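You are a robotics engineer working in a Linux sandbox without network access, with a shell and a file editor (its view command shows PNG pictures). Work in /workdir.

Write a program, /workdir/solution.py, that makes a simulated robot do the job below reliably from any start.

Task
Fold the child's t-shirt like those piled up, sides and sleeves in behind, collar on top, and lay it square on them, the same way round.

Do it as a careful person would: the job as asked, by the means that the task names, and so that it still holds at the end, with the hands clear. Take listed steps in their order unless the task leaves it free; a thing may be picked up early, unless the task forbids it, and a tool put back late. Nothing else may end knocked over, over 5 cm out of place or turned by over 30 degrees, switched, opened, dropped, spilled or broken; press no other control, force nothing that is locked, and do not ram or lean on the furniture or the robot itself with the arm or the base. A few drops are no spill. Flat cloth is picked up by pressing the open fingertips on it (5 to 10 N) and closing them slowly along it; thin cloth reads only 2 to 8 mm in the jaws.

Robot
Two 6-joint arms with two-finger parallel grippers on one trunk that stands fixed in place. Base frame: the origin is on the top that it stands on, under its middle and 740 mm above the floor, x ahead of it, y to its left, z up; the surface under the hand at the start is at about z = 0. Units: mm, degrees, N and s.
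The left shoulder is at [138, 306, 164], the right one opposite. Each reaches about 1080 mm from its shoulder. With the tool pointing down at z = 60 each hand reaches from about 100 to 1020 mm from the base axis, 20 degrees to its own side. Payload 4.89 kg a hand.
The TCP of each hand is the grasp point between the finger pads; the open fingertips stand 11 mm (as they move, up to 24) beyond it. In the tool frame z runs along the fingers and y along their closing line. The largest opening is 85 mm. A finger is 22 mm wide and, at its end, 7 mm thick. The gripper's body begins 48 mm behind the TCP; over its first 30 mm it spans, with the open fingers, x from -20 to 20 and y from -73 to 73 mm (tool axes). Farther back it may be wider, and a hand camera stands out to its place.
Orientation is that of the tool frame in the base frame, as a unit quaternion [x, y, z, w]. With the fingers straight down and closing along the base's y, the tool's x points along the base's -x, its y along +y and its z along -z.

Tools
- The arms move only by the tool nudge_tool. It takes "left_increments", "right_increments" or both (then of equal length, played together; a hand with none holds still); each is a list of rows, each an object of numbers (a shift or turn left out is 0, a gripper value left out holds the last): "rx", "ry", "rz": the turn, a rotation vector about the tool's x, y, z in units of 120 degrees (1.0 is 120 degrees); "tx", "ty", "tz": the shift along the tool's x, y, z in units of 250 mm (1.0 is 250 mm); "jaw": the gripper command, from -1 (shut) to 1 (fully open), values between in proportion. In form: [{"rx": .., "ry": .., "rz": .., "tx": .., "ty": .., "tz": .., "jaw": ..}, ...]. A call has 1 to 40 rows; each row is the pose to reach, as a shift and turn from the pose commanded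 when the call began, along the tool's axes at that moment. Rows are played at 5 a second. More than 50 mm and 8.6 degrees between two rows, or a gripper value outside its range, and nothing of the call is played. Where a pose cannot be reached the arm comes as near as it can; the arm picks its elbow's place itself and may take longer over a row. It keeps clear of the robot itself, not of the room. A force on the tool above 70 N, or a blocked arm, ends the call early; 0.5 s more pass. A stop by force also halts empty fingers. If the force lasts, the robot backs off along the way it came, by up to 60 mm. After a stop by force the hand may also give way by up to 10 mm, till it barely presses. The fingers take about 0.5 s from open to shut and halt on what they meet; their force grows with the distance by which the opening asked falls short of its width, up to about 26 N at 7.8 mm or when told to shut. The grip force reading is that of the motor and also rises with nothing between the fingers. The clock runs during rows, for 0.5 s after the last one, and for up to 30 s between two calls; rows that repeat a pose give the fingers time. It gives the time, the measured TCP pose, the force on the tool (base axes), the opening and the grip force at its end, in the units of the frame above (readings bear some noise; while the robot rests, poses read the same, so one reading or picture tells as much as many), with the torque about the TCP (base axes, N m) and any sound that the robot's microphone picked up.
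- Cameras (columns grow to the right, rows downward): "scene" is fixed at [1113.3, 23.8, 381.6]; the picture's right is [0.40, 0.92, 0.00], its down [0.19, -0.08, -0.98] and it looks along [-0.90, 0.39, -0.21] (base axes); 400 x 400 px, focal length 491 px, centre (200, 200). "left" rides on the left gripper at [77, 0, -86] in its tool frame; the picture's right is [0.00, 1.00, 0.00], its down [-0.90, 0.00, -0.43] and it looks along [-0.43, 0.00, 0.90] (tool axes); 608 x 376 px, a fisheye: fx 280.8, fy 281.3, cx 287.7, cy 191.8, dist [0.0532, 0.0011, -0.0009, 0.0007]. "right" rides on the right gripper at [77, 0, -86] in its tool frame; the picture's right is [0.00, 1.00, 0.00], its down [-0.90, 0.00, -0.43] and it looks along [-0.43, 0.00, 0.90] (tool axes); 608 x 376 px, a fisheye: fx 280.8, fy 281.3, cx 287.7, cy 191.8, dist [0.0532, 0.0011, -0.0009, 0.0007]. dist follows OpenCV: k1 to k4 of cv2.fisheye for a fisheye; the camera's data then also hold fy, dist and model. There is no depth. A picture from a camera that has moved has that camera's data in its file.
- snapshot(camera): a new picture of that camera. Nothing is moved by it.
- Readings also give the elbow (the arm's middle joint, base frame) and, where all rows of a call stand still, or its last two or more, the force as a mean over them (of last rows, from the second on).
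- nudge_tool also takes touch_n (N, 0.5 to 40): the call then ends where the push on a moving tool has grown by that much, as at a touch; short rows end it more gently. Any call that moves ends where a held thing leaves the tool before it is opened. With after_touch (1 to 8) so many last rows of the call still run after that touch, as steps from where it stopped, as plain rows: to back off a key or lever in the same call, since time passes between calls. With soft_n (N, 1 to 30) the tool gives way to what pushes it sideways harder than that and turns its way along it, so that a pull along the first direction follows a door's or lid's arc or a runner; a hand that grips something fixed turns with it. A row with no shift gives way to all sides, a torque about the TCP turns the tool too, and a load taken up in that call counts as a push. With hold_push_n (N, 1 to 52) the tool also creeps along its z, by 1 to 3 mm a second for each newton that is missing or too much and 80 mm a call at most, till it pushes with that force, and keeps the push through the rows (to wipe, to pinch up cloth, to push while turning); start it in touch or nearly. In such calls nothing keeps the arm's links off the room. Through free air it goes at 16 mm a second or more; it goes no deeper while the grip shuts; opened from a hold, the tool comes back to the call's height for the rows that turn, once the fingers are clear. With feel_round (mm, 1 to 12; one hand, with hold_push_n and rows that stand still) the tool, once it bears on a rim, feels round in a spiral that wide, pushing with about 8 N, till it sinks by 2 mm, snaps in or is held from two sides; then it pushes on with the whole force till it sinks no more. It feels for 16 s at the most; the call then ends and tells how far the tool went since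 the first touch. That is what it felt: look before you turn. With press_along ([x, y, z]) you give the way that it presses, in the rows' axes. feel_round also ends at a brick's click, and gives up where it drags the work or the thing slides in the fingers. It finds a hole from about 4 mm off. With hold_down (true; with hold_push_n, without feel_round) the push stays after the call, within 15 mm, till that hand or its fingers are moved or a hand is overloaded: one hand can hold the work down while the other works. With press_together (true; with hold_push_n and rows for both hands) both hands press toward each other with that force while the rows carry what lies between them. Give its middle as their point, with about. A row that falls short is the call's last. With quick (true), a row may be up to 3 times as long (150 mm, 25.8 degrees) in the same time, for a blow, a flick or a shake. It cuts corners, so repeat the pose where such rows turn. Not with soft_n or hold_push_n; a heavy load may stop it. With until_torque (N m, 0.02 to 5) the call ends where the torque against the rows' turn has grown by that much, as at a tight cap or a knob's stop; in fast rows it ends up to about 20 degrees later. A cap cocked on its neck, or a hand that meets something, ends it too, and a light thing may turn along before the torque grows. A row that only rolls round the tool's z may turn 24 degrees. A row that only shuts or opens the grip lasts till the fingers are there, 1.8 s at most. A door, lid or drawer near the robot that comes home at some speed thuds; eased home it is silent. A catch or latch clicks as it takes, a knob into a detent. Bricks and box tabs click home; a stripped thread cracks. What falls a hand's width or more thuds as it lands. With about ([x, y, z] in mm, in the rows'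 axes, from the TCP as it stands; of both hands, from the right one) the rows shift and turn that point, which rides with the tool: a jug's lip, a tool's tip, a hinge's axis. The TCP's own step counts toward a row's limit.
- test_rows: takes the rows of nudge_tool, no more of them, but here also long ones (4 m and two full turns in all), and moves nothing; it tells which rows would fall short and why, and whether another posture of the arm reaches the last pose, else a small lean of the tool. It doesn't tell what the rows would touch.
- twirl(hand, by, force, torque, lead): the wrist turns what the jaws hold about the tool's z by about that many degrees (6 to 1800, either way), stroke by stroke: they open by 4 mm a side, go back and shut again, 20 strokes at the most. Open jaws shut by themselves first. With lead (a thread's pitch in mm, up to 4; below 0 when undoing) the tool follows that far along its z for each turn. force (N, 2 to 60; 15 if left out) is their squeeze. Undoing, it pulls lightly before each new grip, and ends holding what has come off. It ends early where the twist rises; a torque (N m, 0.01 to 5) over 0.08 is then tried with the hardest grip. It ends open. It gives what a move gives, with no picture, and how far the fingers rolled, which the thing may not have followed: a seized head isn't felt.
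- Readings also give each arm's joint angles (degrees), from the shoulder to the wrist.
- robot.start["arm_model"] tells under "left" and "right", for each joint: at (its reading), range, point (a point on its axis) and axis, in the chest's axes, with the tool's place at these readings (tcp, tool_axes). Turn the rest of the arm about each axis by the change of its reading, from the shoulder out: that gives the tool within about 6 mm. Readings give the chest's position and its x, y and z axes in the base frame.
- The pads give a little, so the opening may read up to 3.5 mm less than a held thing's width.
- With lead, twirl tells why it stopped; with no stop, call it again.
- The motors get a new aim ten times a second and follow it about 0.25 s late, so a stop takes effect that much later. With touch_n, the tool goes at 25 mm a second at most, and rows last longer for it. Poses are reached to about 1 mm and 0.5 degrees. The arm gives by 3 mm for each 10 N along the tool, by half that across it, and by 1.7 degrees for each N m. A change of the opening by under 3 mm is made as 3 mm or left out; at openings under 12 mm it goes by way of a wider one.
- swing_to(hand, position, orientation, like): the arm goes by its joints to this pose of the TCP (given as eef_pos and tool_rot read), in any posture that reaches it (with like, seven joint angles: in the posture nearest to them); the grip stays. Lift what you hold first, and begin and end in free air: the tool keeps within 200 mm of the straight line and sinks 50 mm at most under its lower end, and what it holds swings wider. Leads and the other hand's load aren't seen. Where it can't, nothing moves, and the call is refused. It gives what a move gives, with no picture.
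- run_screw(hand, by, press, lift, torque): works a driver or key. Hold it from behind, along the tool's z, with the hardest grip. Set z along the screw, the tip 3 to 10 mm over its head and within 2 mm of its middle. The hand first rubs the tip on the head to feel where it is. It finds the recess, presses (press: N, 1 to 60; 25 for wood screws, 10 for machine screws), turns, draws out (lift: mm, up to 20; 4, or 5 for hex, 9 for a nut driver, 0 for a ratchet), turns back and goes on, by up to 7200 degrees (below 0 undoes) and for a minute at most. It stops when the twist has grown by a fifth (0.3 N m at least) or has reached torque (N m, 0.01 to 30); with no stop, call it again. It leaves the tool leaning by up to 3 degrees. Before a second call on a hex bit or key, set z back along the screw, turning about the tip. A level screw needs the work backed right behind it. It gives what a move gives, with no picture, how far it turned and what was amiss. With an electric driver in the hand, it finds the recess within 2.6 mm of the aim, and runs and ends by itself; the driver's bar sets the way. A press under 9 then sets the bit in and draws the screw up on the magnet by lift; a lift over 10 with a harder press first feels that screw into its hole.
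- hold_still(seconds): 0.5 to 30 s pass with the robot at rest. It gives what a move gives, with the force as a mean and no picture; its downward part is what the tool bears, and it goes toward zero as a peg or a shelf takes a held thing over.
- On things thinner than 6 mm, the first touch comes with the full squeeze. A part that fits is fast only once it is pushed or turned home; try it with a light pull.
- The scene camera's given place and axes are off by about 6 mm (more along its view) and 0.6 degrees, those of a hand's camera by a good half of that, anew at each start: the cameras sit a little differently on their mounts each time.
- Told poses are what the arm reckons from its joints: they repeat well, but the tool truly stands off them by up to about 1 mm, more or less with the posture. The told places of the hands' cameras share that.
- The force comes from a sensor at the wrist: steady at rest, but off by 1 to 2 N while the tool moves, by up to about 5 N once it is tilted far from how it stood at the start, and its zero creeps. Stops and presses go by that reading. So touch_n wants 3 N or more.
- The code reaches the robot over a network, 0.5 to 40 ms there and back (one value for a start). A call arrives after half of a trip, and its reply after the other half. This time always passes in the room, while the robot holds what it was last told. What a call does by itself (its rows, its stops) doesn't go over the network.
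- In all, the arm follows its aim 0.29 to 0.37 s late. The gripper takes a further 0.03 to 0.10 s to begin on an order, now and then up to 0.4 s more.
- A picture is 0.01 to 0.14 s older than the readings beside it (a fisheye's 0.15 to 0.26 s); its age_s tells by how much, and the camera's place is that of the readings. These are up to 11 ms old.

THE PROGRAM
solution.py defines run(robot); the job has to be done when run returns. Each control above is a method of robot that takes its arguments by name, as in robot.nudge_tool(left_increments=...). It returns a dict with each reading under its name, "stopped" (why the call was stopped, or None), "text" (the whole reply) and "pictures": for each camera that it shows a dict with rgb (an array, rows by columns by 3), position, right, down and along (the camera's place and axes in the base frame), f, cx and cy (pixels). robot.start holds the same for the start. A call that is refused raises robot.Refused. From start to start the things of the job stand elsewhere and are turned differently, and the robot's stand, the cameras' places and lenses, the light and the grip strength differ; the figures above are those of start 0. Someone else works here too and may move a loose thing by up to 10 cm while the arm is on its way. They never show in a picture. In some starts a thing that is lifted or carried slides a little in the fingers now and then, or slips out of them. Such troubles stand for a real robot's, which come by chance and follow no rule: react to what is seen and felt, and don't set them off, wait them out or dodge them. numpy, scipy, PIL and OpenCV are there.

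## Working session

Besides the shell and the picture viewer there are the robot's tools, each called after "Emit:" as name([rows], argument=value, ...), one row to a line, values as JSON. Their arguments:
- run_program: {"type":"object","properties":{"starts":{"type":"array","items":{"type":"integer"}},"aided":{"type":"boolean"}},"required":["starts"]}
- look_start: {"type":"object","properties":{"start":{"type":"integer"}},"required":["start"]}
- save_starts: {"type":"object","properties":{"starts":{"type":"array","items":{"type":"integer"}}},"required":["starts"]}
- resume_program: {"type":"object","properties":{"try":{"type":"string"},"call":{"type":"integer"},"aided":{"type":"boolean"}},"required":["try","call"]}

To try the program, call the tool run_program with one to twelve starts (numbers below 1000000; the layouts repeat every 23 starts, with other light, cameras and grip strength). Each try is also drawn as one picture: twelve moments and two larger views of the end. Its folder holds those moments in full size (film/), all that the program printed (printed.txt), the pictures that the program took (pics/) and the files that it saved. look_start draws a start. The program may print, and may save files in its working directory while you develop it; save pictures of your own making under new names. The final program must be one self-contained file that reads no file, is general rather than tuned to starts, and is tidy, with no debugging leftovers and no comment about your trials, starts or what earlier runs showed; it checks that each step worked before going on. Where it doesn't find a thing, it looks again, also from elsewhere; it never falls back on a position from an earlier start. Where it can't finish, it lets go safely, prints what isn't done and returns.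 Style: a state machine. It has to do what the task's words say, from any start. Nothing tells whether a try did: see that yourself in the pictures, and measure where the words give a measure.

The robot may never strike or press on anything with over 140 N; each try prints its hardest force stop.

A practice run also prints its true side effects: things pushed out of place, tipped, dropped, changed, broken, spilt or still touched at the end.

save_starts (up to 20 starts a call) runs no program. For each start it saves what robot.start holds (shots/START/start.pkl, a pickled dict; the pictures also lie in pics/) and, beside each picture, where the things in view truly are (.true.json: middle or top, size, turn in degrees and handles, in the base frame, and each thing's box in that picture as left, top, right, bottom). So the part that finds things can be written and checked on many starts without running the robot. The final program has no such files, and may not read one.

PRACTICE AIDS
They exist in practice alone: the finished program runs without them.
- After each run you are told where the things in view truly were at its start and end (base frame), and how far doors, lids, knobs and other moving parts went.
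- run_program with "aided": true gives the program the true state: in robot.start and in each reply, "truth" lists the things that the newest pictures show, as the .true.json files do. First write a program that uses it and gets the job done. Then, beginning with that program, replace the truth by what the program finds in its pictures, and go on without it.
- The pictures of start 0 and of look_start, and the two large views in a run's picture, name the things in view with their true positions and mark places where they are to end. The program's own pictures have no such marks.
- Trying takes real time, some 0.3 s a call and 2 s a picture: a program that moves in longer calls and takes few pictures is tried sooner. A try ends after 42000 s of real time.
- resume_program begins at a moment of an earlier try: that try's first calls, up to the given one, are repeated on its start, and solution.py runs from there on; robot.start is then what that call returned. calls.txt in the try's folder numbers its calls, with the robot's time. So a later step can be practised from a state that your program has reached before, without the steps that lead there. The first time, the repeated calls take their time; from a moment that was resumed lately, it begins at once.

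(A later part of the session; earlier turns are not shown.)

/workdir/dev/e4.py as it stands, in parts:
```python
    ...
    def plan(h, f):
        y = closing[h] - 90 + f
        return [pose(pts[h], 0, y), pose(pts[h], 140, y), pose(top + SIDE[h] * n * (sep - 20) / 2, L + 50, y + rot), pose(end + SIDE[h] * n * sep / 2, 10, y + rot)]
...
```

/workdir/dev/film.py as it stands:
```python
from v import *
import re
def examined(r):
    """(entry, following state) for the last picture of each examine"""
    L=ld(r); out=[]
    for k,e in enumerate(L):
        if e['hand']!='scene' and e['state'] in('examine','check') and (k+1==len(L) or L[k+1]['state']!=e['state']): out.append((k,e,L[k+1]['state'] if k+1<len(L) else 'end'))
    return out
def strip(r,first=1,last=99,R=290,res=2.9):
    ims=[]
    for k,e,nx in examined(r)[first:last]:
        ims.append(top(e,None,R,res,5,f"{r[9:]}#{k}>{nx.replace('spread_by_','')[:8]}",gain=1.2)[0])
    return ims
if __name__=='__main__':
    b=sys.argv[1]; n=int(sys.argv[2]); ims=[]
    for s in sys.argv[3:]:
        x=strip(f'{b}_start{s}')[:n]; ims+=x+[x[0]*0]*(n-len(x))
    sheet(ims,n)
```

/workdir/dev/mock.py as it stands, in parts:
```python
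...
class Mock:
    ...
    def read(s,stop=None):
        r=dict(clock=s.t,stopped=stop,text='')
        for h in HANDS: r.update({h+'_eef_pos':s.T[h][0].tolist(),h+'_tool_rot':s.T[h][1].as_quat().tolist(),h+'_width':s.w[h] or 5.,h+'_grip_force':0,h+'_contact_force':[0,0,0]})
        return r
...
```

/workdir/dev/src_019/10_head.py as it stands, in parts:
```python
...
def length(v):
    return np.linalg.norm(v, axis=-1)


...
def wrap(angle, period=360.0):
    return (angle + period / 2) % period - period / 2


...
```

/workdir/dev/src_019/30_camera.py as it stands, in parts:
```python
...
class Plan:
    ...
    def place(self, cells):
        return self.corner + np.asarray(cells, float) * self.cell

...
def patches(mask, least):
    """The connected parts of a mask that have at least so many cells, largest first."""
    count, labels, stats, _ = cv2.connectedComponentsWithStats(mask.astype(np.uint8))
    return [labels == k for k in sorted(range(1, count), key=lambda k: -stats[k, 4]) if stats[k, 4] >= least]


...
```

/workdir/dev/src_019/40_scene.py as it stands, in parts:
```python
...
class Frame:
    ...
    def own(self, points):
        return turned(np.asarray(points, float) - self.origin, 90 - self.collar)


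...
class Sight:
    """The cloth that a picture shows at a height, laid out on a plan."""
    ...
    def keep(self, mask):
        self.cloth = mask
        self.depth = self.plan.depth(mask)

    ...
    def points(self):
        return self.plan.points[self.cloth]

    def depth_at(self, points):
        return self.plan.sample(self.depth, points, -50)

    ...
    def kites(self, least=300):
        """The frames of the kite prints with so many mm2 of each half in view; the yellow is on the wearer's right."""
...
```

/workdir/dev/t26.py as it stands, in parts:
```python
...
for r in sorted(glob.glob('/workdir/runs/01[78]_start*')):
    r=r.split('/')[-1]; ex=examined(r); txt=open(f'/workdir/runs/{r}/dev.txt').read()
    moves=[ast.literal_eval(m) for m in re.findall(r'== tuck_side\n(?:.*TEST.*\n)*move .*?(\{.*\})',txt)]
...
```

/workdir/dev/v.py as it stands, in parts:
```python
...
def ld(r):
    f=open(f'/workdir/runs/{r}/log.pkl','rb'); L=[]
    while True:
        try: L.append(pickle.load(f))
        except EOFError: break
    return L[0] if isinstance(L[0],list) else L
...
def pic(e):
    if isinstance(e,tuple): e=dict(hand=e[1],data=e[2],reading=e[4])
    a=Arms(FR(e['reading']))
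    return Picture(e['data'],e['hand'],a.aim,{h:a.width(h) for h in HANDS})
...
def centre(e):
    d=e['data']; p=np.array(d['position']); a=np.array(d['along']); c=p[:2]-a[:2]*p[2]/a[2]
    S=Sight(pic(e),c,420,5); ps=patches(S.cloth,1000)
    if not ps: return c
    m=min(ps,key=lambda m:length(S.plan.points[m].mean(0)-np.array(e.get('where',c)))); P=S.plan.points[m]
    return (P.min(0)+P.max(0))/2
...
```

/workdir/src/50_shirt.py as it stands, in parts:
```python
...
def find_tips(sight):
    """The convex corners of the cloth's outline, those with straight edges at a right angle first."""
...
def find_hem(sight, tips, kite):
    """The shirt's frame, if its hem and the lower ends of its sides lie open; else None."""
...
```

View /workdir/view/a.png

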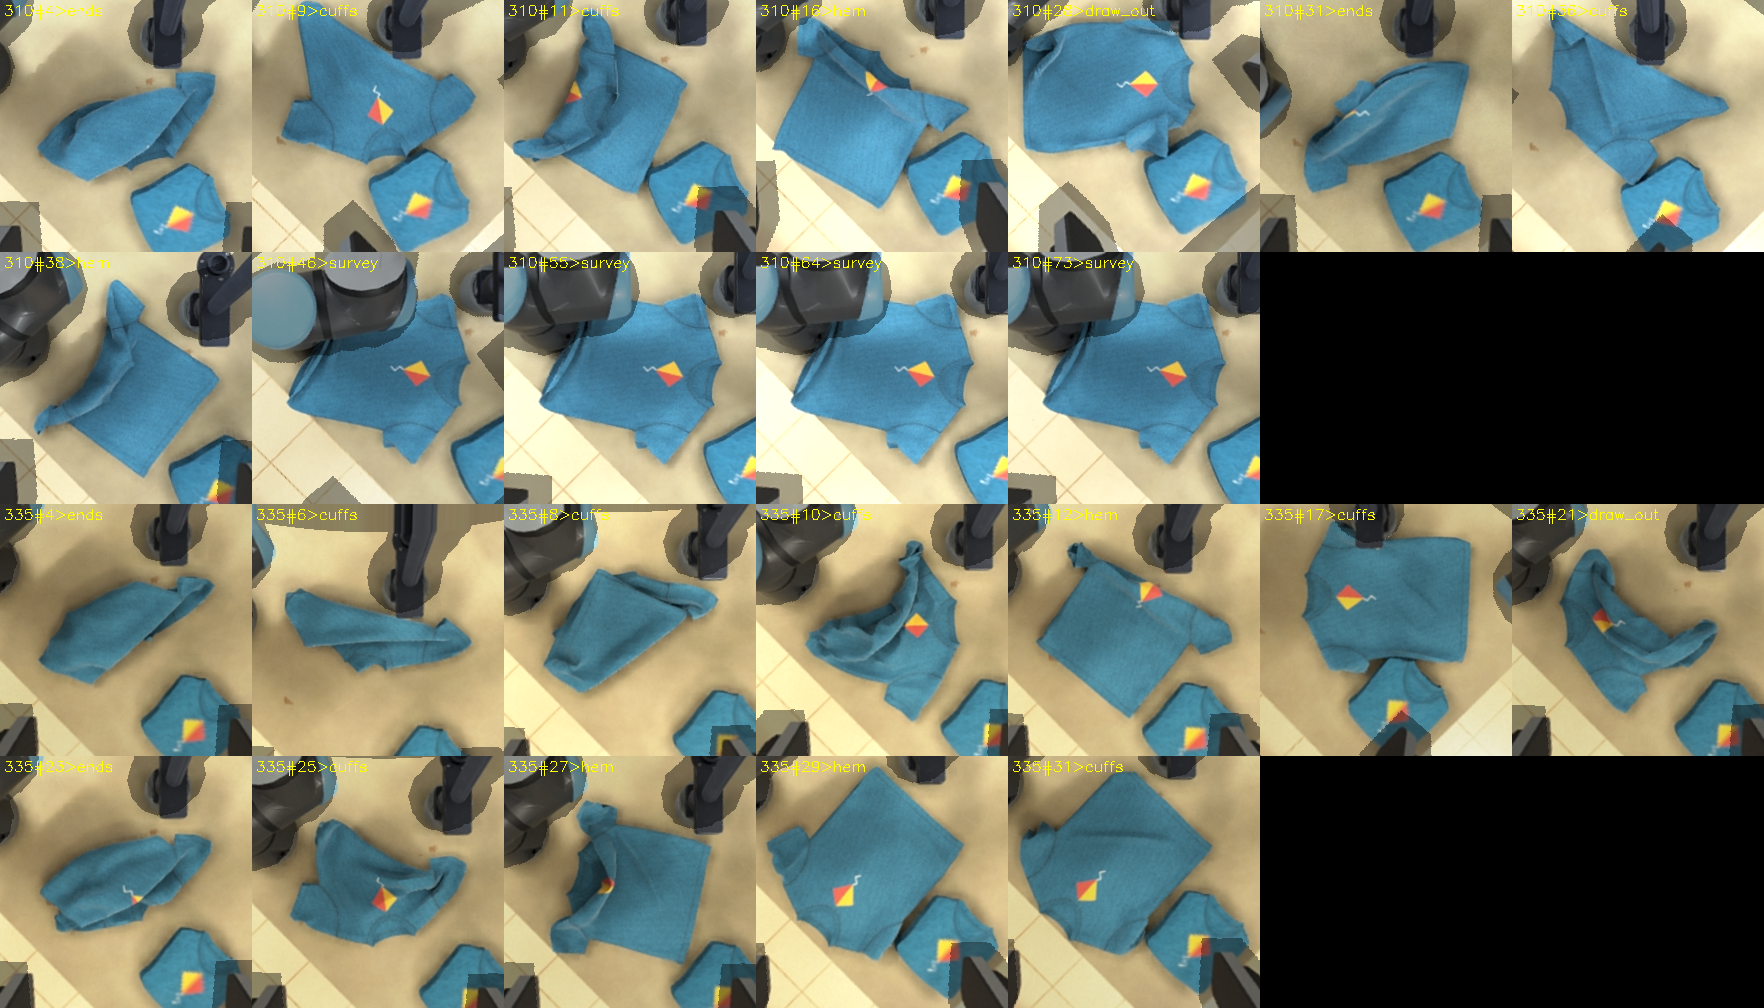

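```bash
cd /workdir; cat dev/t32.py dev/v.py | head -120; grep -v "^cpu" runs/021_start283/dev.txt | cut -c1-260 | grep -E "==|SETBACK|move|Sheet|Box|snap" | head -90
```

```text
from film import *
ims=[]
for a in sys.argv[1:]:
    a,_,t=a.partition(':'); r,k=a.split('#'); e=ld(r)[int(k)]; c=centre(e)
    S=Sight(pic(e),c,340,5); S.keep(min(patches(S.cloth,1000),key=lambda m:length(S.plan.points[m]-c).min()))
    K=S.kites(); tips=find_tips(S); hem=find_hem(S,tips,K[0] if K else None)
    print(a,'kites',[(k.origin.round(),round(k.collar)) for k in K],len(S.kites(550)),'hem',hem and (hem.origin.round(),round(hem.collar),round(hem.own(S.points())[:,1].max())))
    im,pl=top(e,c,260,1.0,5,a,gain=1.0)
    g=im.astype(np.float32); m=cv2.GaussianBlur(g,(0,0),12); im=u8(m*1.2+(g-m)*2.5)
    if t and K:
        T=[[],[1],[1,-1]][int(t)]; sh=Sheet(S,K[0],T)
        right, left = (np.array(TUCKED_HALF if side in T else SHIRT_HALF, float) for side in (1, -1))
        poly(im,pl,sh.frame.place(np.vstack([right,left[::-1]*[-1,1]]))); poly(im,pl,sh.frame.place([(0,0),(0,380)]))
    ims.append(im)
sheet(ims,3)
import sys; sys.path.insert(0,'/workdir')
import glob
exec(''.join(open(f).read() for f in sorted(glob.glob('/workdir/src/*.py'))))
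import pickle
def ld(r):
    f=open(f'/workdir/runs/{r}/log.pkl','rb'); L=[]
    while True:
        try: L.append(pickle.load(f))
        except EOFError: break
    return L[0] if isinstance(L[0],list) else L
def tee(truth):
    for t in truth or []:
        if t["name"] == "small t-shirt": return t
class FR:
    def __init__(s,r): s.start=r
def pic(e):
    if isinstance(e,tuple): e=dict(hand=e[1],data=e[2],reading=e[4])
    a=Arms(FR(e['reading']))
    return Picture(e['data'],e['hand'],a.aim,{h:a.width(h) for h in HANDS})
def truth(e): return tee(e[3] if isinstance(e,tuple) else e['truth'])
def u8(im): return np.clip(im,0,255).astype(np.uint8).copy()
def px(plan,p): return tuple(int(round(v)) for v in plan.cells(np.asarray(p)[:2])[::-1])
def poly(im,plan,P,c=(255,255,0),closed=True): cv2.polylines(im,[(plan.cells(P)[:,::-1]*8).round().astype(np.int32)],closed,c,1,cv2.LINE_AA,shift=3)
def centre(e):
    d=e['data']; p=np.array(d['position']); a=np.array(d['along']); c=p[:2]-a[:2]*p[2]/a[2]
    S=Sight(pic(e),c,420,5); ps=patches(S.cloth,1000)
    if not ps: return c
    m=min(ps,key=lambda m:length(S.plan.points[m].mean(0)-np.array(e.get('where',c)))); P=S.plan.points[m]
    return (P.min(0)+P.max(0))/2
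def top(e,c=None,R=270,res=1.5,z=5,lab='',marks=True,gain=1):
    t=truth(e); P=pic(e)
    if c is None: c=t['centre'] if t else centre(e)
    pl=Plan(c,R,res); im,ok=pl.project(P,z); im=u8(im*gain*np.where(ok,1,.6)[...,None])
    if t and marks:
        for p,n in zip(t['own_corners']+[t['neck']],['h0','h1','s2','s3','n']):
            u=px(pl,p); cv2.circle(im,u,2,(255,255,0),-1); cv2.putText(im,n,u,0,.4,(255,255,255))
    cv2.putText(im,str(lab),(3,15),0,.5,(255,255,0))
    return im,pl
def sheet(ims,n,name='a'):
    H=max(i.shape[0] for i in ims); W=max(i.shape[1] for i in ims)
    ims=[np.pad(i,((0,H-i.shape[0]),(0,W-i.shape[1]),(0,0))) for i in ims]
    ims+= [ims[0]*0]*(-len(ims)%n)
    cv2.imwrite(f'/workdir/view/{name}.png',np.vstack([np.hstack(ims[k:k+n]) for k in range(0,len(ims),n)])[:,:,::-1])
def shot(s,h):
    import json
    d=pickle.load(open(f'/workdir/shots/{s}/start.pkl','rb')); th={}
    for c in ['left','right','scene']:
        for t in json.load(open(f'/workdir/shots/{s}/pics/000_{c}.true.json'))['things']: th[t['name']]=t
    return dict(hand=h,data=d['pictures'][h],reading=d,truth=list(th.values()))
def hand_of(e): return e[1] if isinstance(e,tuple) else e['hand']
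def sight_of(e,c=None,z=4):
    t=truth(e); c=c if c is not None else t['centre'][:2]
    S=Sight(pic(e),c,340,z); ps=patches(S.cloth,50)
    S.keep(min(ps,key=lambda m:length(S.plan.points[m]-c).min())); return S
def render(S,gain=1.2,lab=''):
    im,ok=S.plan.project(S.picture,S.z); im=u8(im*gain*np.where(ok,1,.6)[...,None])
    cv2.putText(im,str(lab),(3,15),0,.45,(255,255,0)); return im
== survey
3 snap#0 left None
4 snap#1 right None
== examine
7 snap#2 left None
== draw_out
move 48  [ 360. -180.] 90 {'left': ([475.0, 430.0], [-30.0, 0.0, 0.0], [360.0, -180.0, 10.0, -0.0, 0.0, 0.0], 40.0)}
11 snap#3 left None
== examine
18 snap#4 left None
== spread_by_ends
move 49 flip [280. -20.] 0 {'left': ([402.0, 179.0], [-30.0, 0.0, 0.0], [280.0, 174.0, 8.0, -24.0, 0.0, 0.0], 40.0), 'right': ([366.0, -179.0], [-8.0, 0.0, 0.0], [280.0, -214.0, 8.0, -3.0, 0.0, 0.0], 40.0)}
22 snap#5 left None
== examine
30 snap#6 right None
== spread_by_corner
== spread_by_cuffs
move 47 flip [260.  60.] -30 {'left': ([489.0, 80.0], [-43.0, 0.0, 0.0], [360.0, 234.0, 8.0, -38.0, 0.0, 0.0], 40.0), 'right': ([284.0, -213.0], [-18.0, 0.0, 0.0], [160.0, -114.0, 8.0, -13.0, 0.0, 0.0], 40.0)}
34 snap#7 left None
== examine
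42 snap#8 right None
== spread_by_hem
move 38  [500. -60.] 135 {'left': ([481.0, 35.0], [-78.0, 0.0, 0.0], [592.0, 32.0, 8.0, -90.0, 0.0, 0.0], 40.0), 'right': ([355.0, -159.0], [12.0, 0.0, 0.0], [408.0, -152.0, 8.0, -0.0, 0.0, 0.0], 40.0)}
47 snap#9 left None
== examine
55 snap#10 left None
Sheet {'frame': ([529.0, -71.0], 133.2), 'kite': [-11.0, 2.0], 'lack': -0.0, 'hem': [147.0, 146.0], 'excess': [13.0, 12.0], 'loose': [], 'stray': 13.0} True
== tuck_side
move 0  [529. -71.] 133 {'left': ([335.0, 207.0], [-47.0, 0.0, 0.0], [336.0, 209.0, 9.0, -47.0, 0.0, 0.0], 40.0), 'right': ([562.0, -19.0], [-47.0, 0.0, 0.0], [564.0, -19.0, 9.0, -47.0, 0.0, 0.0], 40.0)}
59 snap#11 left None
== examine
66 snap#12 left None
Sheet {'frame': ([530.0, -73.0], 127.7), 'kite': [-16.0, 5.0], 'lack': 1.0, 'hem': [144.0, 95.0], 'excess': [19.0, 16.0], 'loose': [], 'stray': 19.0} True
== tuck_side
move 0  [530. -73.] 128 {'left': ([268.0, 150.0], [-52.0, 0.0, 0.0], [266.0, 149.0, 9.0, -52.0, 0.0, 0.0], 40.0), 'right': ([475.0, -95.0], [-52.0, 0.0, 0.0], [474.0, -97.0, 9.0, -52.0, 0.0, 0.0], 40.0)}
70 snap#13 left None
== examine
77 snap#14 left None
Sheet {'frame': ([528.0, -72.0], 129.1), 'kite': [-14.0, 1.0], 'lack': 0.0, 'hem': [99.0, 83.0], 'excess': [19.0, 13.0], 'loose': [], 'stray': 0} True
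== fold_in_half
Box {'frame': ([523.0, -78.0], 127.2), 'width': 174.0, 'base': 183.0, 'length': 390.0, 'kite': [-16.0, 282.0], 'flare': 2.0, 'excess': 8.0, 'lack': 4.0} 
move 28  [420. -80.] 120 {'left': ([437.0, 117.0], [-143.0, 3.0, 2.0], [455.0, -40.0, 15.0, -150.0, 4.0, 2.0], 40.0), 'right': ([359.0, 57.0], [37.0, -3.0, -3.0], [368.0, -90.0, 15.0, 30.0, -2.0, -1.0], 40.0)}
81 snap#15 left None
== examine
88 snap#16 left None
Box {'frame': ([436.0, -110.0], 116.6), 'width': 187.0, 'base': 175.0, 'length': 209.0, 'kite': [-16.0, 101.0], 'flare': 21.0, 'excess': 4.0, 'lack': 7.0} 
== stack
91 snap#17 left None
move -14  [765. 240.] 126 {'left': ([474.0, -53.0], [27.0, 8.0, 4.0], [796.0, 300.0, 56.0, 36.0, 6.0, 4.0], 40.0), 'right': ([368.0, -106.0], [27.0, -9.0, -4.0], [699.0, 228.0, 56.0, 36.0, -9.0, -7.0], 40.0)}
95 snap#18 left None
== check
102 snap#19 left None
Box {'frame': ([771.0, 231.0], 129.0), 'width': 197.0, 'base': 181.0, 'length': 204.0, 'kite': [-20.0, 88.0], 'flare': 27.0, 'excess': 8.0, 'lack': 9.0} 
== pat_square
== check
109 snap#20 left None
Box {'frame': ([770.0, 232.0], 126.8), 'width': 189.0, 'base': 179.0, 'length': 204.0, 'kite': [-21.0, 87.0], 'flare': 22.0, 'excess': 6.0, 'lack': 6.0} 
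== pat_square
== check
116 snap#21 left None
Box {'frame': ([770.0, 230.0], 126.6), 'width': 188.0, 'base': 178.0, 'length': 204.0, 'kite': [-21.0, 89.0], 'flare': 21.0, 'excess': 7.0, 'lack': 6.0} 
== pat_square
== check
123 snap#22 left None
Box {'frame': ([769.0, 230.0], 126.0), 'width': 186.0, 'base': 178.0, 'length': 204.0, 'kite': [-21.0, 88.0], 'flare': 18.0, 'excess': 6.0, 'lack': 6.0} 
126 snap#23 left None
Box {'frame': ([770.0, 232.0], 126.5), 'width': 190.0, 'base': 178.0, 'length': 205.0, 'kite': [-21.0, 86.0], 'flare': 21.0, 'excess': 6.0, 'lack': 7.0} 
129 snap#24 left None
Box {'frame': ([773.0, 229.0], 125.9), 'width': 186.0, 'base': 178.0, 'length': 205.0, 'kite': [-21.0, 87.0], 'flare': 17.0, 'excess': 5.0, 'lack': 7.0} 
== lift_off
move 47  [ 360. -180.] 90 {'left': ([705.0, 321.0], [-54.0, 0.0, 0.0], [360.0, -180.0, 10.0, -0.0, 0.0, 0.0], 40.0)}
133 snap#25 left None
== examine
140 snap#26 left None
== spread_by_ends
move 49  [280.  40.] -30 {'left': ([417.0, 36.0], [4.0, 0.0, 0.0], [374.0, 202.0, 8.0, -3.0, 0.0, 0.0], 40.0), 'right': ([319.0, -200.0], [-17.0, 0.0, 0.0], [186.0, -122.0, 8.0, -25.0, 0.0, 0.0], 40.0)}
144 snap#27 left None
== examine
152 snap#28 right None
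Sheet {'frame': ([411.0, 93.0], -128.8), 'kite': [-9.0, 6.0], 'lack': 57.0, 'hem': [83.0, 141.0], 'excess': [1.0, 1.0], 'loose': [], 'stray': 1.0} False
== spread_by_corner
== spread_by_cuffs
move 47  [420. -80.] 120 {'left': ([434.0, 38.0], [-82.0, 0.0, 0.0], [568.0, 5.0, 8.0, -88.0, 0.0, 0.0], 40.0), 'right': ([190.0, -139.0], [143.0, 0.0, 0.0], [272.0, -165.0, 8.0, 137.0, 0.0, 0.0], 40.0)}
156 snap#29 left None
== examine
164 snap#30 left None
== spread_by_corner
== spread_by_cuffs
move 40 flip [460. 100.] -165 {'left': ([464.0, 101.0], [-3.0, 0.0, 0.0], [413.0, 274.0, 8.0, 46.0, 0.0, 0.0], 40.0), 'right': ([286.0, -166.0], [-45.0, 0.0, 0.0], [507.0, -74.0, 8.0, 3.0, 0.0, 0.0], 40.0)}
168 snap#31 left None
```

```bash
cd /workdir; rm -f view/a.png; cd dev; OMP_NUM_THREADS=1 python t32.py 021_start283#10:0 021_start283#12:1 021_start283#14:2 021_start283#16 021_start283#19 021_start283#8
```

```text
021_start283#10 kites [(array([329., 127.]), 136)] 1 hem (array([531., -71.]), 133, 394)
021_start283#12 kites [(array([342., 143.]), 131)] 1 hem None
021_start283#14 kites [(array([340., 137.]), 132)] 1 hem None
021_start283#16 kites [(array([378., -28.]), 120)] 1 hem None
021_start283#19 kites [(array([709., 283.]), 132)] 1 hem None
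021_start283#8 kites [] 0 hem (array([442., -83.]), 147, 262)
```

View /workdir/view/a.png

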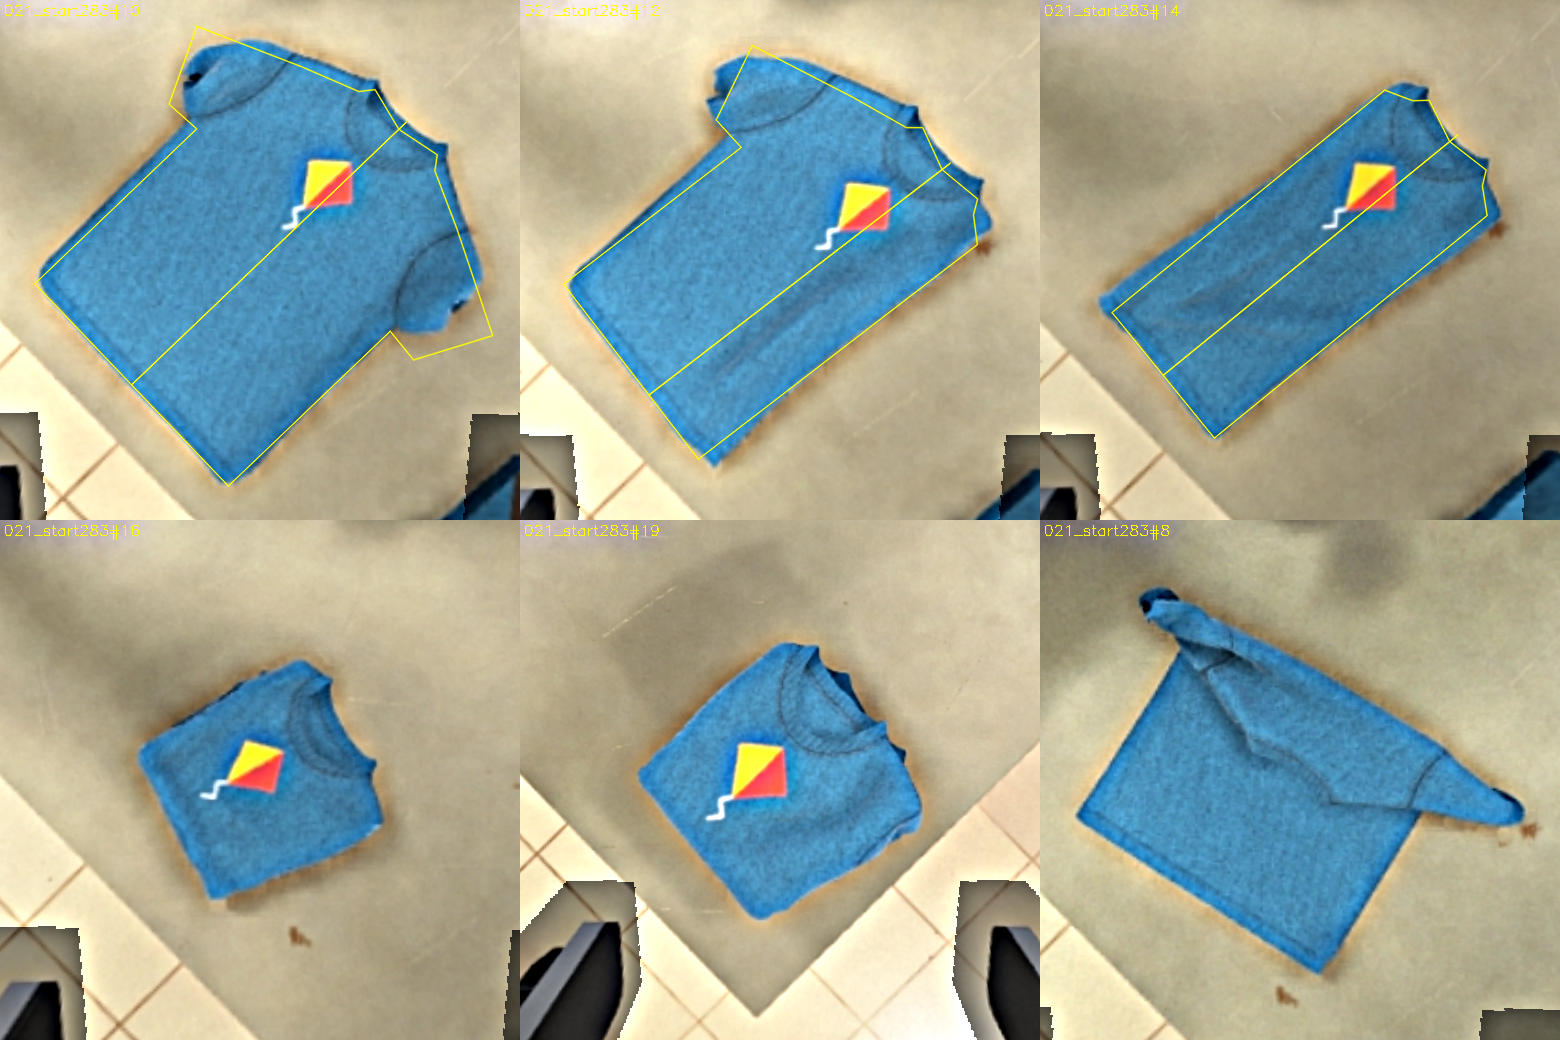

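```bash
cd /workdir/dev; cat > t33.py <<'EOF'
from v import *
import re,ast,os
def sight(e):
    c=centre(e); S=Sight(pic(e),c,340,5); S.keep(min(patches(S.cloth,1000),key=lambda m:length(S.plan.points[m]-c).min())); return S
def edge(S,F,side,y):
    xs=np.arange(20,230,1.0); d=S.depth_at(F.place(np.column_stack([side*xs,0*xs+y]))); k=np.argmax(d<0); return xs[k]
for r in sorted(os.listdir('/workdir/runs')):
    if r[:3] not in sys.argv[1:]: continue
    T=open(f'/workdir/runs/{r}/dev.txt').read().split('\n'); L=ld(r); snap=None; n=0
    for i,l in enumerate(T):
        m=re.search(r'snap#(\d+)',l)
        if m: snap=int(m[1])
        if l.startswith('== spread') or l.startswith('== draw'): n=0
        if l.startswith('== tuck') and T[i+1].startswith('move'):
            mv=T[i+1]; d=ast.literal_eval(mv[mv.index('{'):]); G=np.array([v[0] for v in d.values()])
            j=next((j for j in range(i+1,len(T)) if T[j].startswith('== ')),None)
            if j is None or T[j]!='== examine': continue
            k=next((k for k in range(j+1,len(T)) if T[k].startswith('== ')),len(T))
            after=[int(m[1]) for x in T[j:k] for m in [re.search(r'snap#(\d+) (left|right)',x)] if m]
            if not after: continue
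            A,B=sight(L[snap]),sight(L[after[-1]]); ka,kb=A.kites(),B.kites()
            if not ka or not kb: continue
            ka,kb=ka[0],kb[0]; g=ka.own(G); g=g[np.argsort(g[:,1])]; side=int(np.sign(g[:,0].mean()))
            at=lambda y: side*np.interp(y,g[:,1],g[:,0])+22
            print(r,l[3:],n,'side',side,'| cmd',[round(at(y)) for y in(-260,-100,0,40)],'edge before',[round(edge(A,ka,side,y)) for y in(-260,-100)],'got',[round(edge(B,kb,side,y)) for y in(-260,-100,0,40)],'other',[round(edge(B,kb,-side,y)) for y in(-260,-100,0,40)],'turn',round(wrap(kb.collar-ka.collar)),'shift',ka.own(kb.origin).round())
            n+=1
EOF
OMP_NUM_THREADS=1 python t33.py 020 021
```

```text
020_start254 tuck_side 0 side 1 | cmd [73, 77, 80, 81] edge before [139, 141] got [78, 76, 85, 84] other [148, 149, 217, 183] turn -5 shift [24.  3.]
020_start254 tuck_side 1 side -1 | cmd [80, 79, 79, 79] edge before [148, 149] got [133, 95, 78, 75] other [26, 63, 86, 91] turn 11 shift [-6.  3.]
020_start256 tuck_side 0 side 1 | cmd [66, 74, 79, 81] edge before [134, 145] got [81, 71, 73, 76] other [124, 138, 182, 164] turn -1 shift [ 6. -0.]
020_start262 tuck_side 0 side 1 | cmd [69, 75, 79, 80] edge before [128, 148] got [52, 59, 70, 75] other [155, 152, 205, 182] turn -1 shift [13.  5.]
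020_start262 tuck_side 1 side -1 | cmd [86, 83, 81, 80] edge before [155, 152] got [130, 97, 84, 85] other [27, 55, 72, 78] turn 7 shift [-6.  2.]
020_start264 tuck_side 0 side 1 | cmd [79, 80, 80, 81] edge before [136, 147] got [95, 85, 89, 97] other [129, 139, 183, 161] turn -2 shift [30. -1.]
020_start266 tuck_side 0 side 1 | cmd [70, 76, 80, 82] edge before [135, 143] got [112, 85, 84, 84] other [113, 131, 196, 154] turn -2 shift [18. -3.]
020_start266 tuck_side 1 side -1 | cmd [45, 66, 80, 85] edge before [113, 131] got [82, 80, 86, 91] other [91, 82, 87, 87] turn 5 shift [-4.  4.]
021_start276 tuck_side 0 side 1 | cmd [82, 82, 83, 83] edge before [143, 147] got [103, 81, 80, 81] other [122, 135, 191, 157] turn -4 shift [20. -2.]
021_start276 tuck_side 1 side -1 | cmd [56, 71, 80, 84] edge before [122, 135] got [85, 77, 82, 84] other [78, 79, 83, 85] turn 4 shift [-10.   1.]
021_start278 tuck_side 0 side 1 | cmd [69, 77, 82, 84] edge before [133, 143] got [71, 67, 73, 77] other [145, 146, 182, 169] turn -3 shift [14. -1.]
021_start278 tuck_side 1 side -1 | cmd [85, 80, 78, 77] edge before [145, 146] got [93, 90, 92, 95] other [78, 72, 73, 73] turn -2 shift [2. 1.]
021_start280 tuck_side 0 side 1 | cmd [73, 78, 82, 83] edge before [137, 149] got [74, 68, 70, 75] other [154, 146, 187, 170] turn 2 shift [ 9. -7.]
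021_start280 tuck_side 1 side -1 | cmd [89, 83, 80, 78] edge before [154, 146] got [88, 79, 83, 85] other [83, 77, 72, 74] turn -1 shift [-10.   3.]
021_start281 tuck_side 0 side 1 | cmd [77, 80, 82, 82] edge before [143, 142] got [94, 76, 80, 83] other [137, 147, 226, 165] turn -3 shift [9. 7.]
021_start281 tuck_side 1 side -1 | cmd [71, 76, 79, 81] edge before [137, 147] got [94, 84, 84, 84] other [76, 71, 80, 83] turn 4 shift [0. 6.]
021_start283 tuck_side 0 side 1 | cmd [78, 81, 83, 84] edge before [144, 146] got [97, 91, 100, 100] other [143, 145, 199, 165] turn -5 shift [21.  2.]
021_start283 tuck_side 1 side -1 | cmd [78, 76, 74, 74] edge before [143, 145] got [101, 79, 70, 69] other [82, 93, 105, 110] turn 1 shift [-6. -3.]
021_start283 tuck_side 0 side 1 | cmd [56, 69, 78, 81] edge before [126, 133] got [88, 78, 77, 78] other [145, 149, 187, 163] turn -5 shift [ 4. -1.]
021_start283 tuck_side 1 side -1 | cmd [79, 79, 79, 79] edge before [145, 149] got [76, 82, 94, 97] other [107, 89, 79, 76] turn -4 shift [-2.  3.]
021_start288 tuck_side 0 side 1 | cmd [92, 86, 82, 81] edge before [154, 152] got [105, 74, 76, 80] other [116, 133, 214, 149] turn -3 shift [3. 5.]
021_start288 tuck_side 0 side 1 | cmd [77, 80, 82, 83] edge before [141, 144] got [81, 77, 80, 86] other [140, 143, 176, 170] turn 3 shift [15. -6.]
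021_start288 tuck_side 1 side -1 | cmd [79, 79, 80, 80] edge before [140, 143] got [103, 85, 84, 87] other [73, 79, 80, 86] turn 1 shift [-4.  2.]
021_start288 tuck_side 0 side 1 | cmd [59, 72, 79, 82] edge before [124, 133] got [95, 78, 80, 82] other [141, 148, 203, 173] turn -5 shift [9. 1.]
021_start288 tuck_side 1 side -1 | cmd [77, 79, 80, 80] edge before [141, 148] got [104, 85, 82, 83] other [70, 80, 90, 94] turn 4 shift [-20.  -1.]
021_start291 tuck_side 0 side 1 | cmd [82, 82, 82, 82] edge before [146, 146] got [92, 74, 75, 79] other [135, 141, 176, 167] turn 1 shift [3. 3.]
021_start291 tuck_side 1 side -1 | cmd [71, 76, 79, 80] edge before [135, 141] got [89, 79, 90, 96] other [87, 77, 77, 77] turn 1 shift [-6. -1.]
021_start295 tuck_side 0 side 1 | cmd [57, 71, 79, 83] edge before [122, 122] got [97, 93, 96, 102] other [134, 139, 183, 168] turn -4 shift [3. 5.]
021_start295 tuck_side 1 side -1 | cmd [69, 75, 79, 80] edge before [134, 139] got [103, 92, 92, 93] other [74, 96, 105, 108] turn 3 shift [-10.  -2.]
021_start295 tuck_again 2 side 1 | cmd [60, 73, 80, 84] edge before [74, 96] got [87, 88, 96, 104] other [83, 94, 94, 94] turn -1 shift [ 3. -3.]
021_start295 tuck_again 3 side 1 | cmd [74, 76, 77, 78] edge before [87, 88] got [84, 83, 89, 85] other [83, 94, 94, 95] turn -3 shift [25.  2.]
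021_start295 tuck_side 0 side 1 | cmd [75, 78, 81, 82] edge before [139, 141] got [100, 86, 87, 89] other [130, 135, 186, 153] turn -3 shift [6. 1.]
021_start295 tuck_side 1 side -1 | cmd [64, 75, 82, 84] edge before [130, 135] got [93, 81, 85, 86] other [71, 86, 93, 97] turn 8 shift [-17.   0.]
021_start312 tuck_side 0 side 1 | cmd [76, 80, 82, 83] edge before [140, 143] got [114, 85, 82, 85] other [115, 134, 184, 152] turn -8 shift [6. 7.]
021_start333 tuck_side 0 side 1 | cmd [69, 75, 79, 81] edge before [135, 150] got [82, 79, 85, 90] other [136, 143, 221, 179] turn -2 shift [9. 5.]
021_start333 tuck_side 1 side -1 | cmd [74, 77, 80, 81] edge before [136, 143] got [89, 78, 77, 79] other [63, 83, 95, 100] turn 4 shift [-13.   3.]
```

```bash
cd /workdir/dev; cat > t34.py <<'EOF'
from v import *
import re,ast,os
def sight(e):
    c=centre(e); S=Sight(pic(e),c,340,5); S.keep(min(patches(S.cloth,1000),key=lambda m:length(S.plan.points[m]-c).min())); return S
for r in sorted(os.listdir('/workdir/runs')):
    if r[:3] not in sys.argv[1:]: continue
    T=open(f'/workdir/runs/{r}/dev.txt').read().split('\n'); L=ld(r); snap=None; prev=''
    for i,l in enumerate(T):
        m=re.search(r'snap#(\d+)',l)
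        if m: snap=int(m[1])
        if l.startswith('== spread_by_hem') and T[i+1].startswith('move'):
            flip='flip' in T[i+1]
            j=next((j for j in range(i+1,len(T)) if T[j].startswith('== ')),None)
            if j is None or T[j]!='== examine': continue
            k=next((k for k in range(j+1,len(T)) if T[k].startswith('== ')),len(T))
            after=[int(m[1]) for x in T[j:k] for m in [re.search(r'snap#(\d+) (left|right)',x)] if m]
            if not after: continue
            A,B=sight(L[snap]),sight(L[after[-1]])
            k0=A.kites(); hem=find_hem(A,find_tips(A),k0[0] if k0 else None)
            if not hem: continue
            def desc(S,hem):
                K=S.kites(60)
                if not K: return 'nokite r%d y%d'%((S.reds&S.cloth).sum()*4,(S.yellows&S.cloth).sum()*4)
                return 'kite dir %d at %s r%d y%d'%(wrap(K[0].collar-hem.collar),hem.own(K[0].origin).round(),(S.reds&S.cloth).sum()*4,(S.yellows&S.cloth).sum()*4)
            kb=B.kites(); hb=find_hem(B,find_tips(B),None)
            up=bool(kb) and (not hb or abs(wrap(kb[0].collar-hb.collar))<90)
            print(r+'#%d'%snap,'after',prev,'| len',round(hem.own(A.points())[:,1].max()),desc(A,hem),'| flip' if flip else '| keep','-> was','UP' if up!=flip else 'DOWN','' if up else 'WRONG',T[k][3:] if k<len(T) else '')
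        if l.startswith('== ') and l!='== examine': prev=l[3:]
EOF
OMP_NUM_THREADS=1 python t34.py 018 019 020 021
```

```text
018_start207#8 after spread_by_cuffs | len 267 nokite r0 y0 | keep -> was UP  tuck_side
018_start208#8 after spread_by_cuffs | len 253 nokite r0 y0 | keep -> was UP  tuck_side
018_start209#8 after spread_by_cuffs | len 270 nokite r0 y0 | keep -> was UP  tuck_side
018_start210#8 after spread_by_cuffs | len 275 nokite r0 y0 | keep -> was UP  tuck_side
018_start211#17 after spread_by_cuffs | len 263 nokite r0 y0 | keep -> was UP  tuck_side
018_start214#8 after spread_by_cuffs | len 271 nokite r0 y0 | keep -> was UP  tuck_side
018_start215#8 after spread_by_cuffs | len 271 nokite r0 y0 | keep -> was UP  tuck_side
018_start217#8 after spread_by_cuffs | len 267 nokite r0 y0 | keep -> was UP  tuck_side
018_start221#8 after spread_by_cuffs | len 268 nokite r0 y0 | keep -> was UP  tuck_side
018_start223#10 after spread_by_cuffs | len 274 nokite r0 y0 | keep -> was UP  tuck_side
018_start230#8 after spread_by_cuffs | len 264 nokite r0 y0 | keep -> was UP  tuck_side
018_start231#8 after spread_by_cuffs | len 271 nokite r0 y0 | keep -> was UP  tuck_side
019_start218#14 after recover | len 337 kite dir 1 at [-12. 238.] r544 y512 | flip -> was UP WRONG spread_by_cuffs
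019_start220#8 after spread_by_cuffs | len 321 kite dir -8 at [ -8. 212.] r488 y388 | keep -> was UP  tuck_side
019_start232#12 after spread_by_cuffs | len 286 nokite r0 y0 | flip -> was DOWN  spread_by_hem
019_start232#14 after spread_by_hem | len 351 kite dir -1 at [  1. 246.] r768 y816 | keep -> was UP  spread_by_cuffs
019_start232#20 after spread_by_cuffs | len 266 kite dir -177 at [ 10. 227.] r796 y740 | flip -> was DOWN  spread_by_hem
019_start232#22 after spread_by_hem | len 349 kite dir -3 at [  5. 243.] r736 y784 | keep -> was UP  spread_by_cuffs
019_start233#12 after spread_by_cuffs | len 277 nokite r0 y0 | flip -> was DOWN  tuck_side
019_start234#8 after spread_by_cuffs | len 264 nokite r0 y0 | keep -> was UP  tuck_side
019_start234#31 after spread_by_cuffs | len 279 nokite r0 y0 | keep -> was UP  
019_start235#10 after spread_by_cuffs | len 258 kite dir -177 at [  8. 240.] r572 y648 | flip -> was DOWN  spread_by_hem
019_start235#12 after spread_by_hem | len 352 kite dir 0 at [ -2. 251.] r808 y828 | keep -> was UP  tuck_side
019_start236#8 after spread_by_cuffs | len 332 kite dir 0 at [ -9. 261.] r512 y608 | keep -> was UP  tuck_side
019_start237#8 after spread_by_cuffs | len 277 nokite r0 y0 | keep -> was UP  tuck_side
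019_start239#8 after spread_by_cuffs | len 298 kite dir 1 at [ -9. 272.] r656 y856 | keep -> was UP  tuck_side
019_start241#11 after recover | len 288 kite dir 175 at [  1. 226.] r772 y692 | flip -> was UP WRONG spread_by_hem
019_start247#8 after spread_by_cuffs | len 328 kite dir -2 at [-16. 257.] r540 y580 | keep -> was UP  tuck_side
020_start253#8 after spread_by_cuffs | len 282 nokite r0 y0 | flip -> was DOWN  unroll_hem
020_start253#16 after unroll_hem | len 359 kite dir 1 at [ -4. 266.] r612 y708 | flip -> was UP WRONG unroll_hem
020_start254#8 after spread_by_cuffs | len 362 nokite r0 y0 | flip -> was DOWN  spread_by_hem
020_start254#10 after spread_by_hem | len 378 kite dir 3 at [ -6. 272.] r712 y820 | flip -> was UP WRONG unroll_hem
020_start254#14 after unroll_hem | len 327 nokite r0 y0 | flip -> was DOWN  spread_by_cuffs
020_start254#18 after spread_by_cuffs | len 364 kite dir 0 at [ -1. 268.] r612 y636 | keep -> was UP  tuck_side
020_start255#8 after spread_by_cuffs | len 284 nokite r0 y0 | flip -> was DOWN  unroll_hem
020_start255#11 after unroll_hem | len 384 kite dir 0 at [ -5. 280.] r748 y876 | flip -> was UP WRONG unroll_hem
020_start255#28 after unroll_hem | len 281 kite dir -177 at [  8. 266.] r260 y336 | flip -> was DOWN  spread_by_hem
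020_start255#30 after spread_by_hem | len 352 kite dir 0 at [ -4. 251.] r764 y864 | keep -> was UP  
020_start256#8 after spread_by_cuffs | len 299 nokite r0 y0 | flip -> was DOWN  unroll_hem
020_start256#11 after unroll_hem | len 386 kite dir 0 at [ -2. 282.] r556 y812 | flip -> was UP WRONG unroll_hem
020_start256#14 after unroll_hem | len 384 nokite r0 y0 | flip -> was DOWN  spread_by_hem
020_start256#16 after spread_by_hem | len 343 kite dir 1 at [ -3. 238.] r564 y808 | keep -> was UP  unroll_hem
020_start258#8 after spread_by_cuffs | len 259 kite dir -178 at [ 19. 232.] r564 y660 | flip -> was DOWN  unroll_hem
020_start258#14 after unroll_hem | len 369 kite dir 0 at [-15. 271.] r732 y768 | flip -> was UP WRONG unroll_hem
020_start258#17 after unroll_hem | len 377 nokite r0 y0 | flip -> was DOWN  spread_by_hem
020_start258#19 after spread_by_hem | len 369 kite dir 4 at [  1. 259.] r708 y812 | keep -> was UP  unroll_hem
020_start258#22 after unroll_hem | len 379 kite dir 1 at [  1. 267.] r696 y796 | keep -> was UP  spread_by_corner
020_start259#8 after spread_by_cuffs | len 260 kite dir -179 at [ 11. 238.] r532 y656 | flip -> was DOWN  unroll_hem
020_start259#12 after unroll_hem | len 347 kite dir -5 at [ 34. 243.] r628 y848 | flip -> was UP WRONG unroll_hem
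020_start262#8 after spread_by_cuffs | len 267 kite dir -178 at [ 10. 252.] r500 y572 | flip -> was DOWN  unroll_hem
020_start262#13 after spread_by_cuffs | len 374 kite dir 1 at [ -7. 276.] r776 y828 | flip -> was UP WRONG unroll_hem
020_start262#16 after unroll_hem | len 371 nokite r0 y0 | flip -> was DOWN  spread_by_hem
020_start262#18 after spread_by_hem | len 370 kite dir -6 at [ 28. 260.] r760 y860 | keep -> was UP  tuck_side
020_start264#16 after spread_by_cuffs | len 342 kite dir -2 at [-11. 267.] r620 y632 | keep -> was UP  tuck_side
020_start270#14 after spread_by_ends | len 275 nokite r0 y0 | flip -> was UP WRONG unroll_hem
020_start270#17 after unroll_hem | len 384 nokite r0 y0 | flip -> was DOWN  spread_by_cuffs
020_start270#23 after unroll_hem | len 369 kite dir 0 at [  1. 271.] r692 y620 | flip -> was UP WRONG spread_by_cuffs
020_start270#27 after spread_by_cuffs | len 282 nokite r0 y0 | keep -> was UP  
021_start276#8 after spread_by_cuffs | len 271 nokite r0 y0 | keep -> was UP  tuck_side
021_start278#8 after spread_by_cuffs | len 279 nokite r0 y0 | keep -> was UP  tuck_side
021_start280#8 after spread_by_cuffs | len 278 nokite r0 y0 | keep -> was UP  tuck_side
021_start281#10 after spread_by_cuffs | len 278 kite dir -177 at [ 15. 257.] r304 y472 | keep -> was DOWN WRONG spread_by_hem
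021_start281#12 after spread_by_hem | len 392 nokite r0 y0 | flip -> was DOWN  unroll_hem
021_start283#8 after spread_by_cuffs | len 262 nokite r0 y0 | keep -> was UP  tuck_side
021_start283#38 after spread_by_cuffs | len 281 nokite r60 y116 | keep -> was DOWN WRONG spread_by_cuffs
021_start283#42 after spread_by_cuffs | len 279 nokite r0 y0 | keep -> was UP  tuck_side
021_start288#16 after spread_by_cuffs | len 369 kite dir 0 at [-15. 266.] r696 y768 | keep -> was UP  tuck_side
021_start288#40 after spread_by_cuffs | len 266 nokite r0 y0 | keep -> was UP  tuck_side
021_start291#8 after spread_by_cuffs | len 358 kite dir 0 at [ -8. 264.] r688 y684 | keep -> was UP  tuck_side
021_start295#8 after spread_by_cuffs | len 291 kite dir 0 at [-10. 263.] r488 y520 | keep -> was UP  tuck_side
021_start295#41 after spread_by_cuffs | len 383 kite dir -3 at [  9. 283.] r636 y716 | keep -> was UP  tuck_side
021_start312#8 after spread_by_cuffs | len 321 kite dir -22 at [ -5. 204.] r156 y716 | keep -> was UP  tuck_side
021_start335#12 after spread_by_cuffs | len 309 kite dir 9 at [ -8. 256.] r644 y672 | keep -> was UP  spread_by_corner
021_start335#27 after spread_by_cuffs | len 317 kite dir -30 at [ -7. 211.] r96 y328 | keep -> was UP  spread_by_hem
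```

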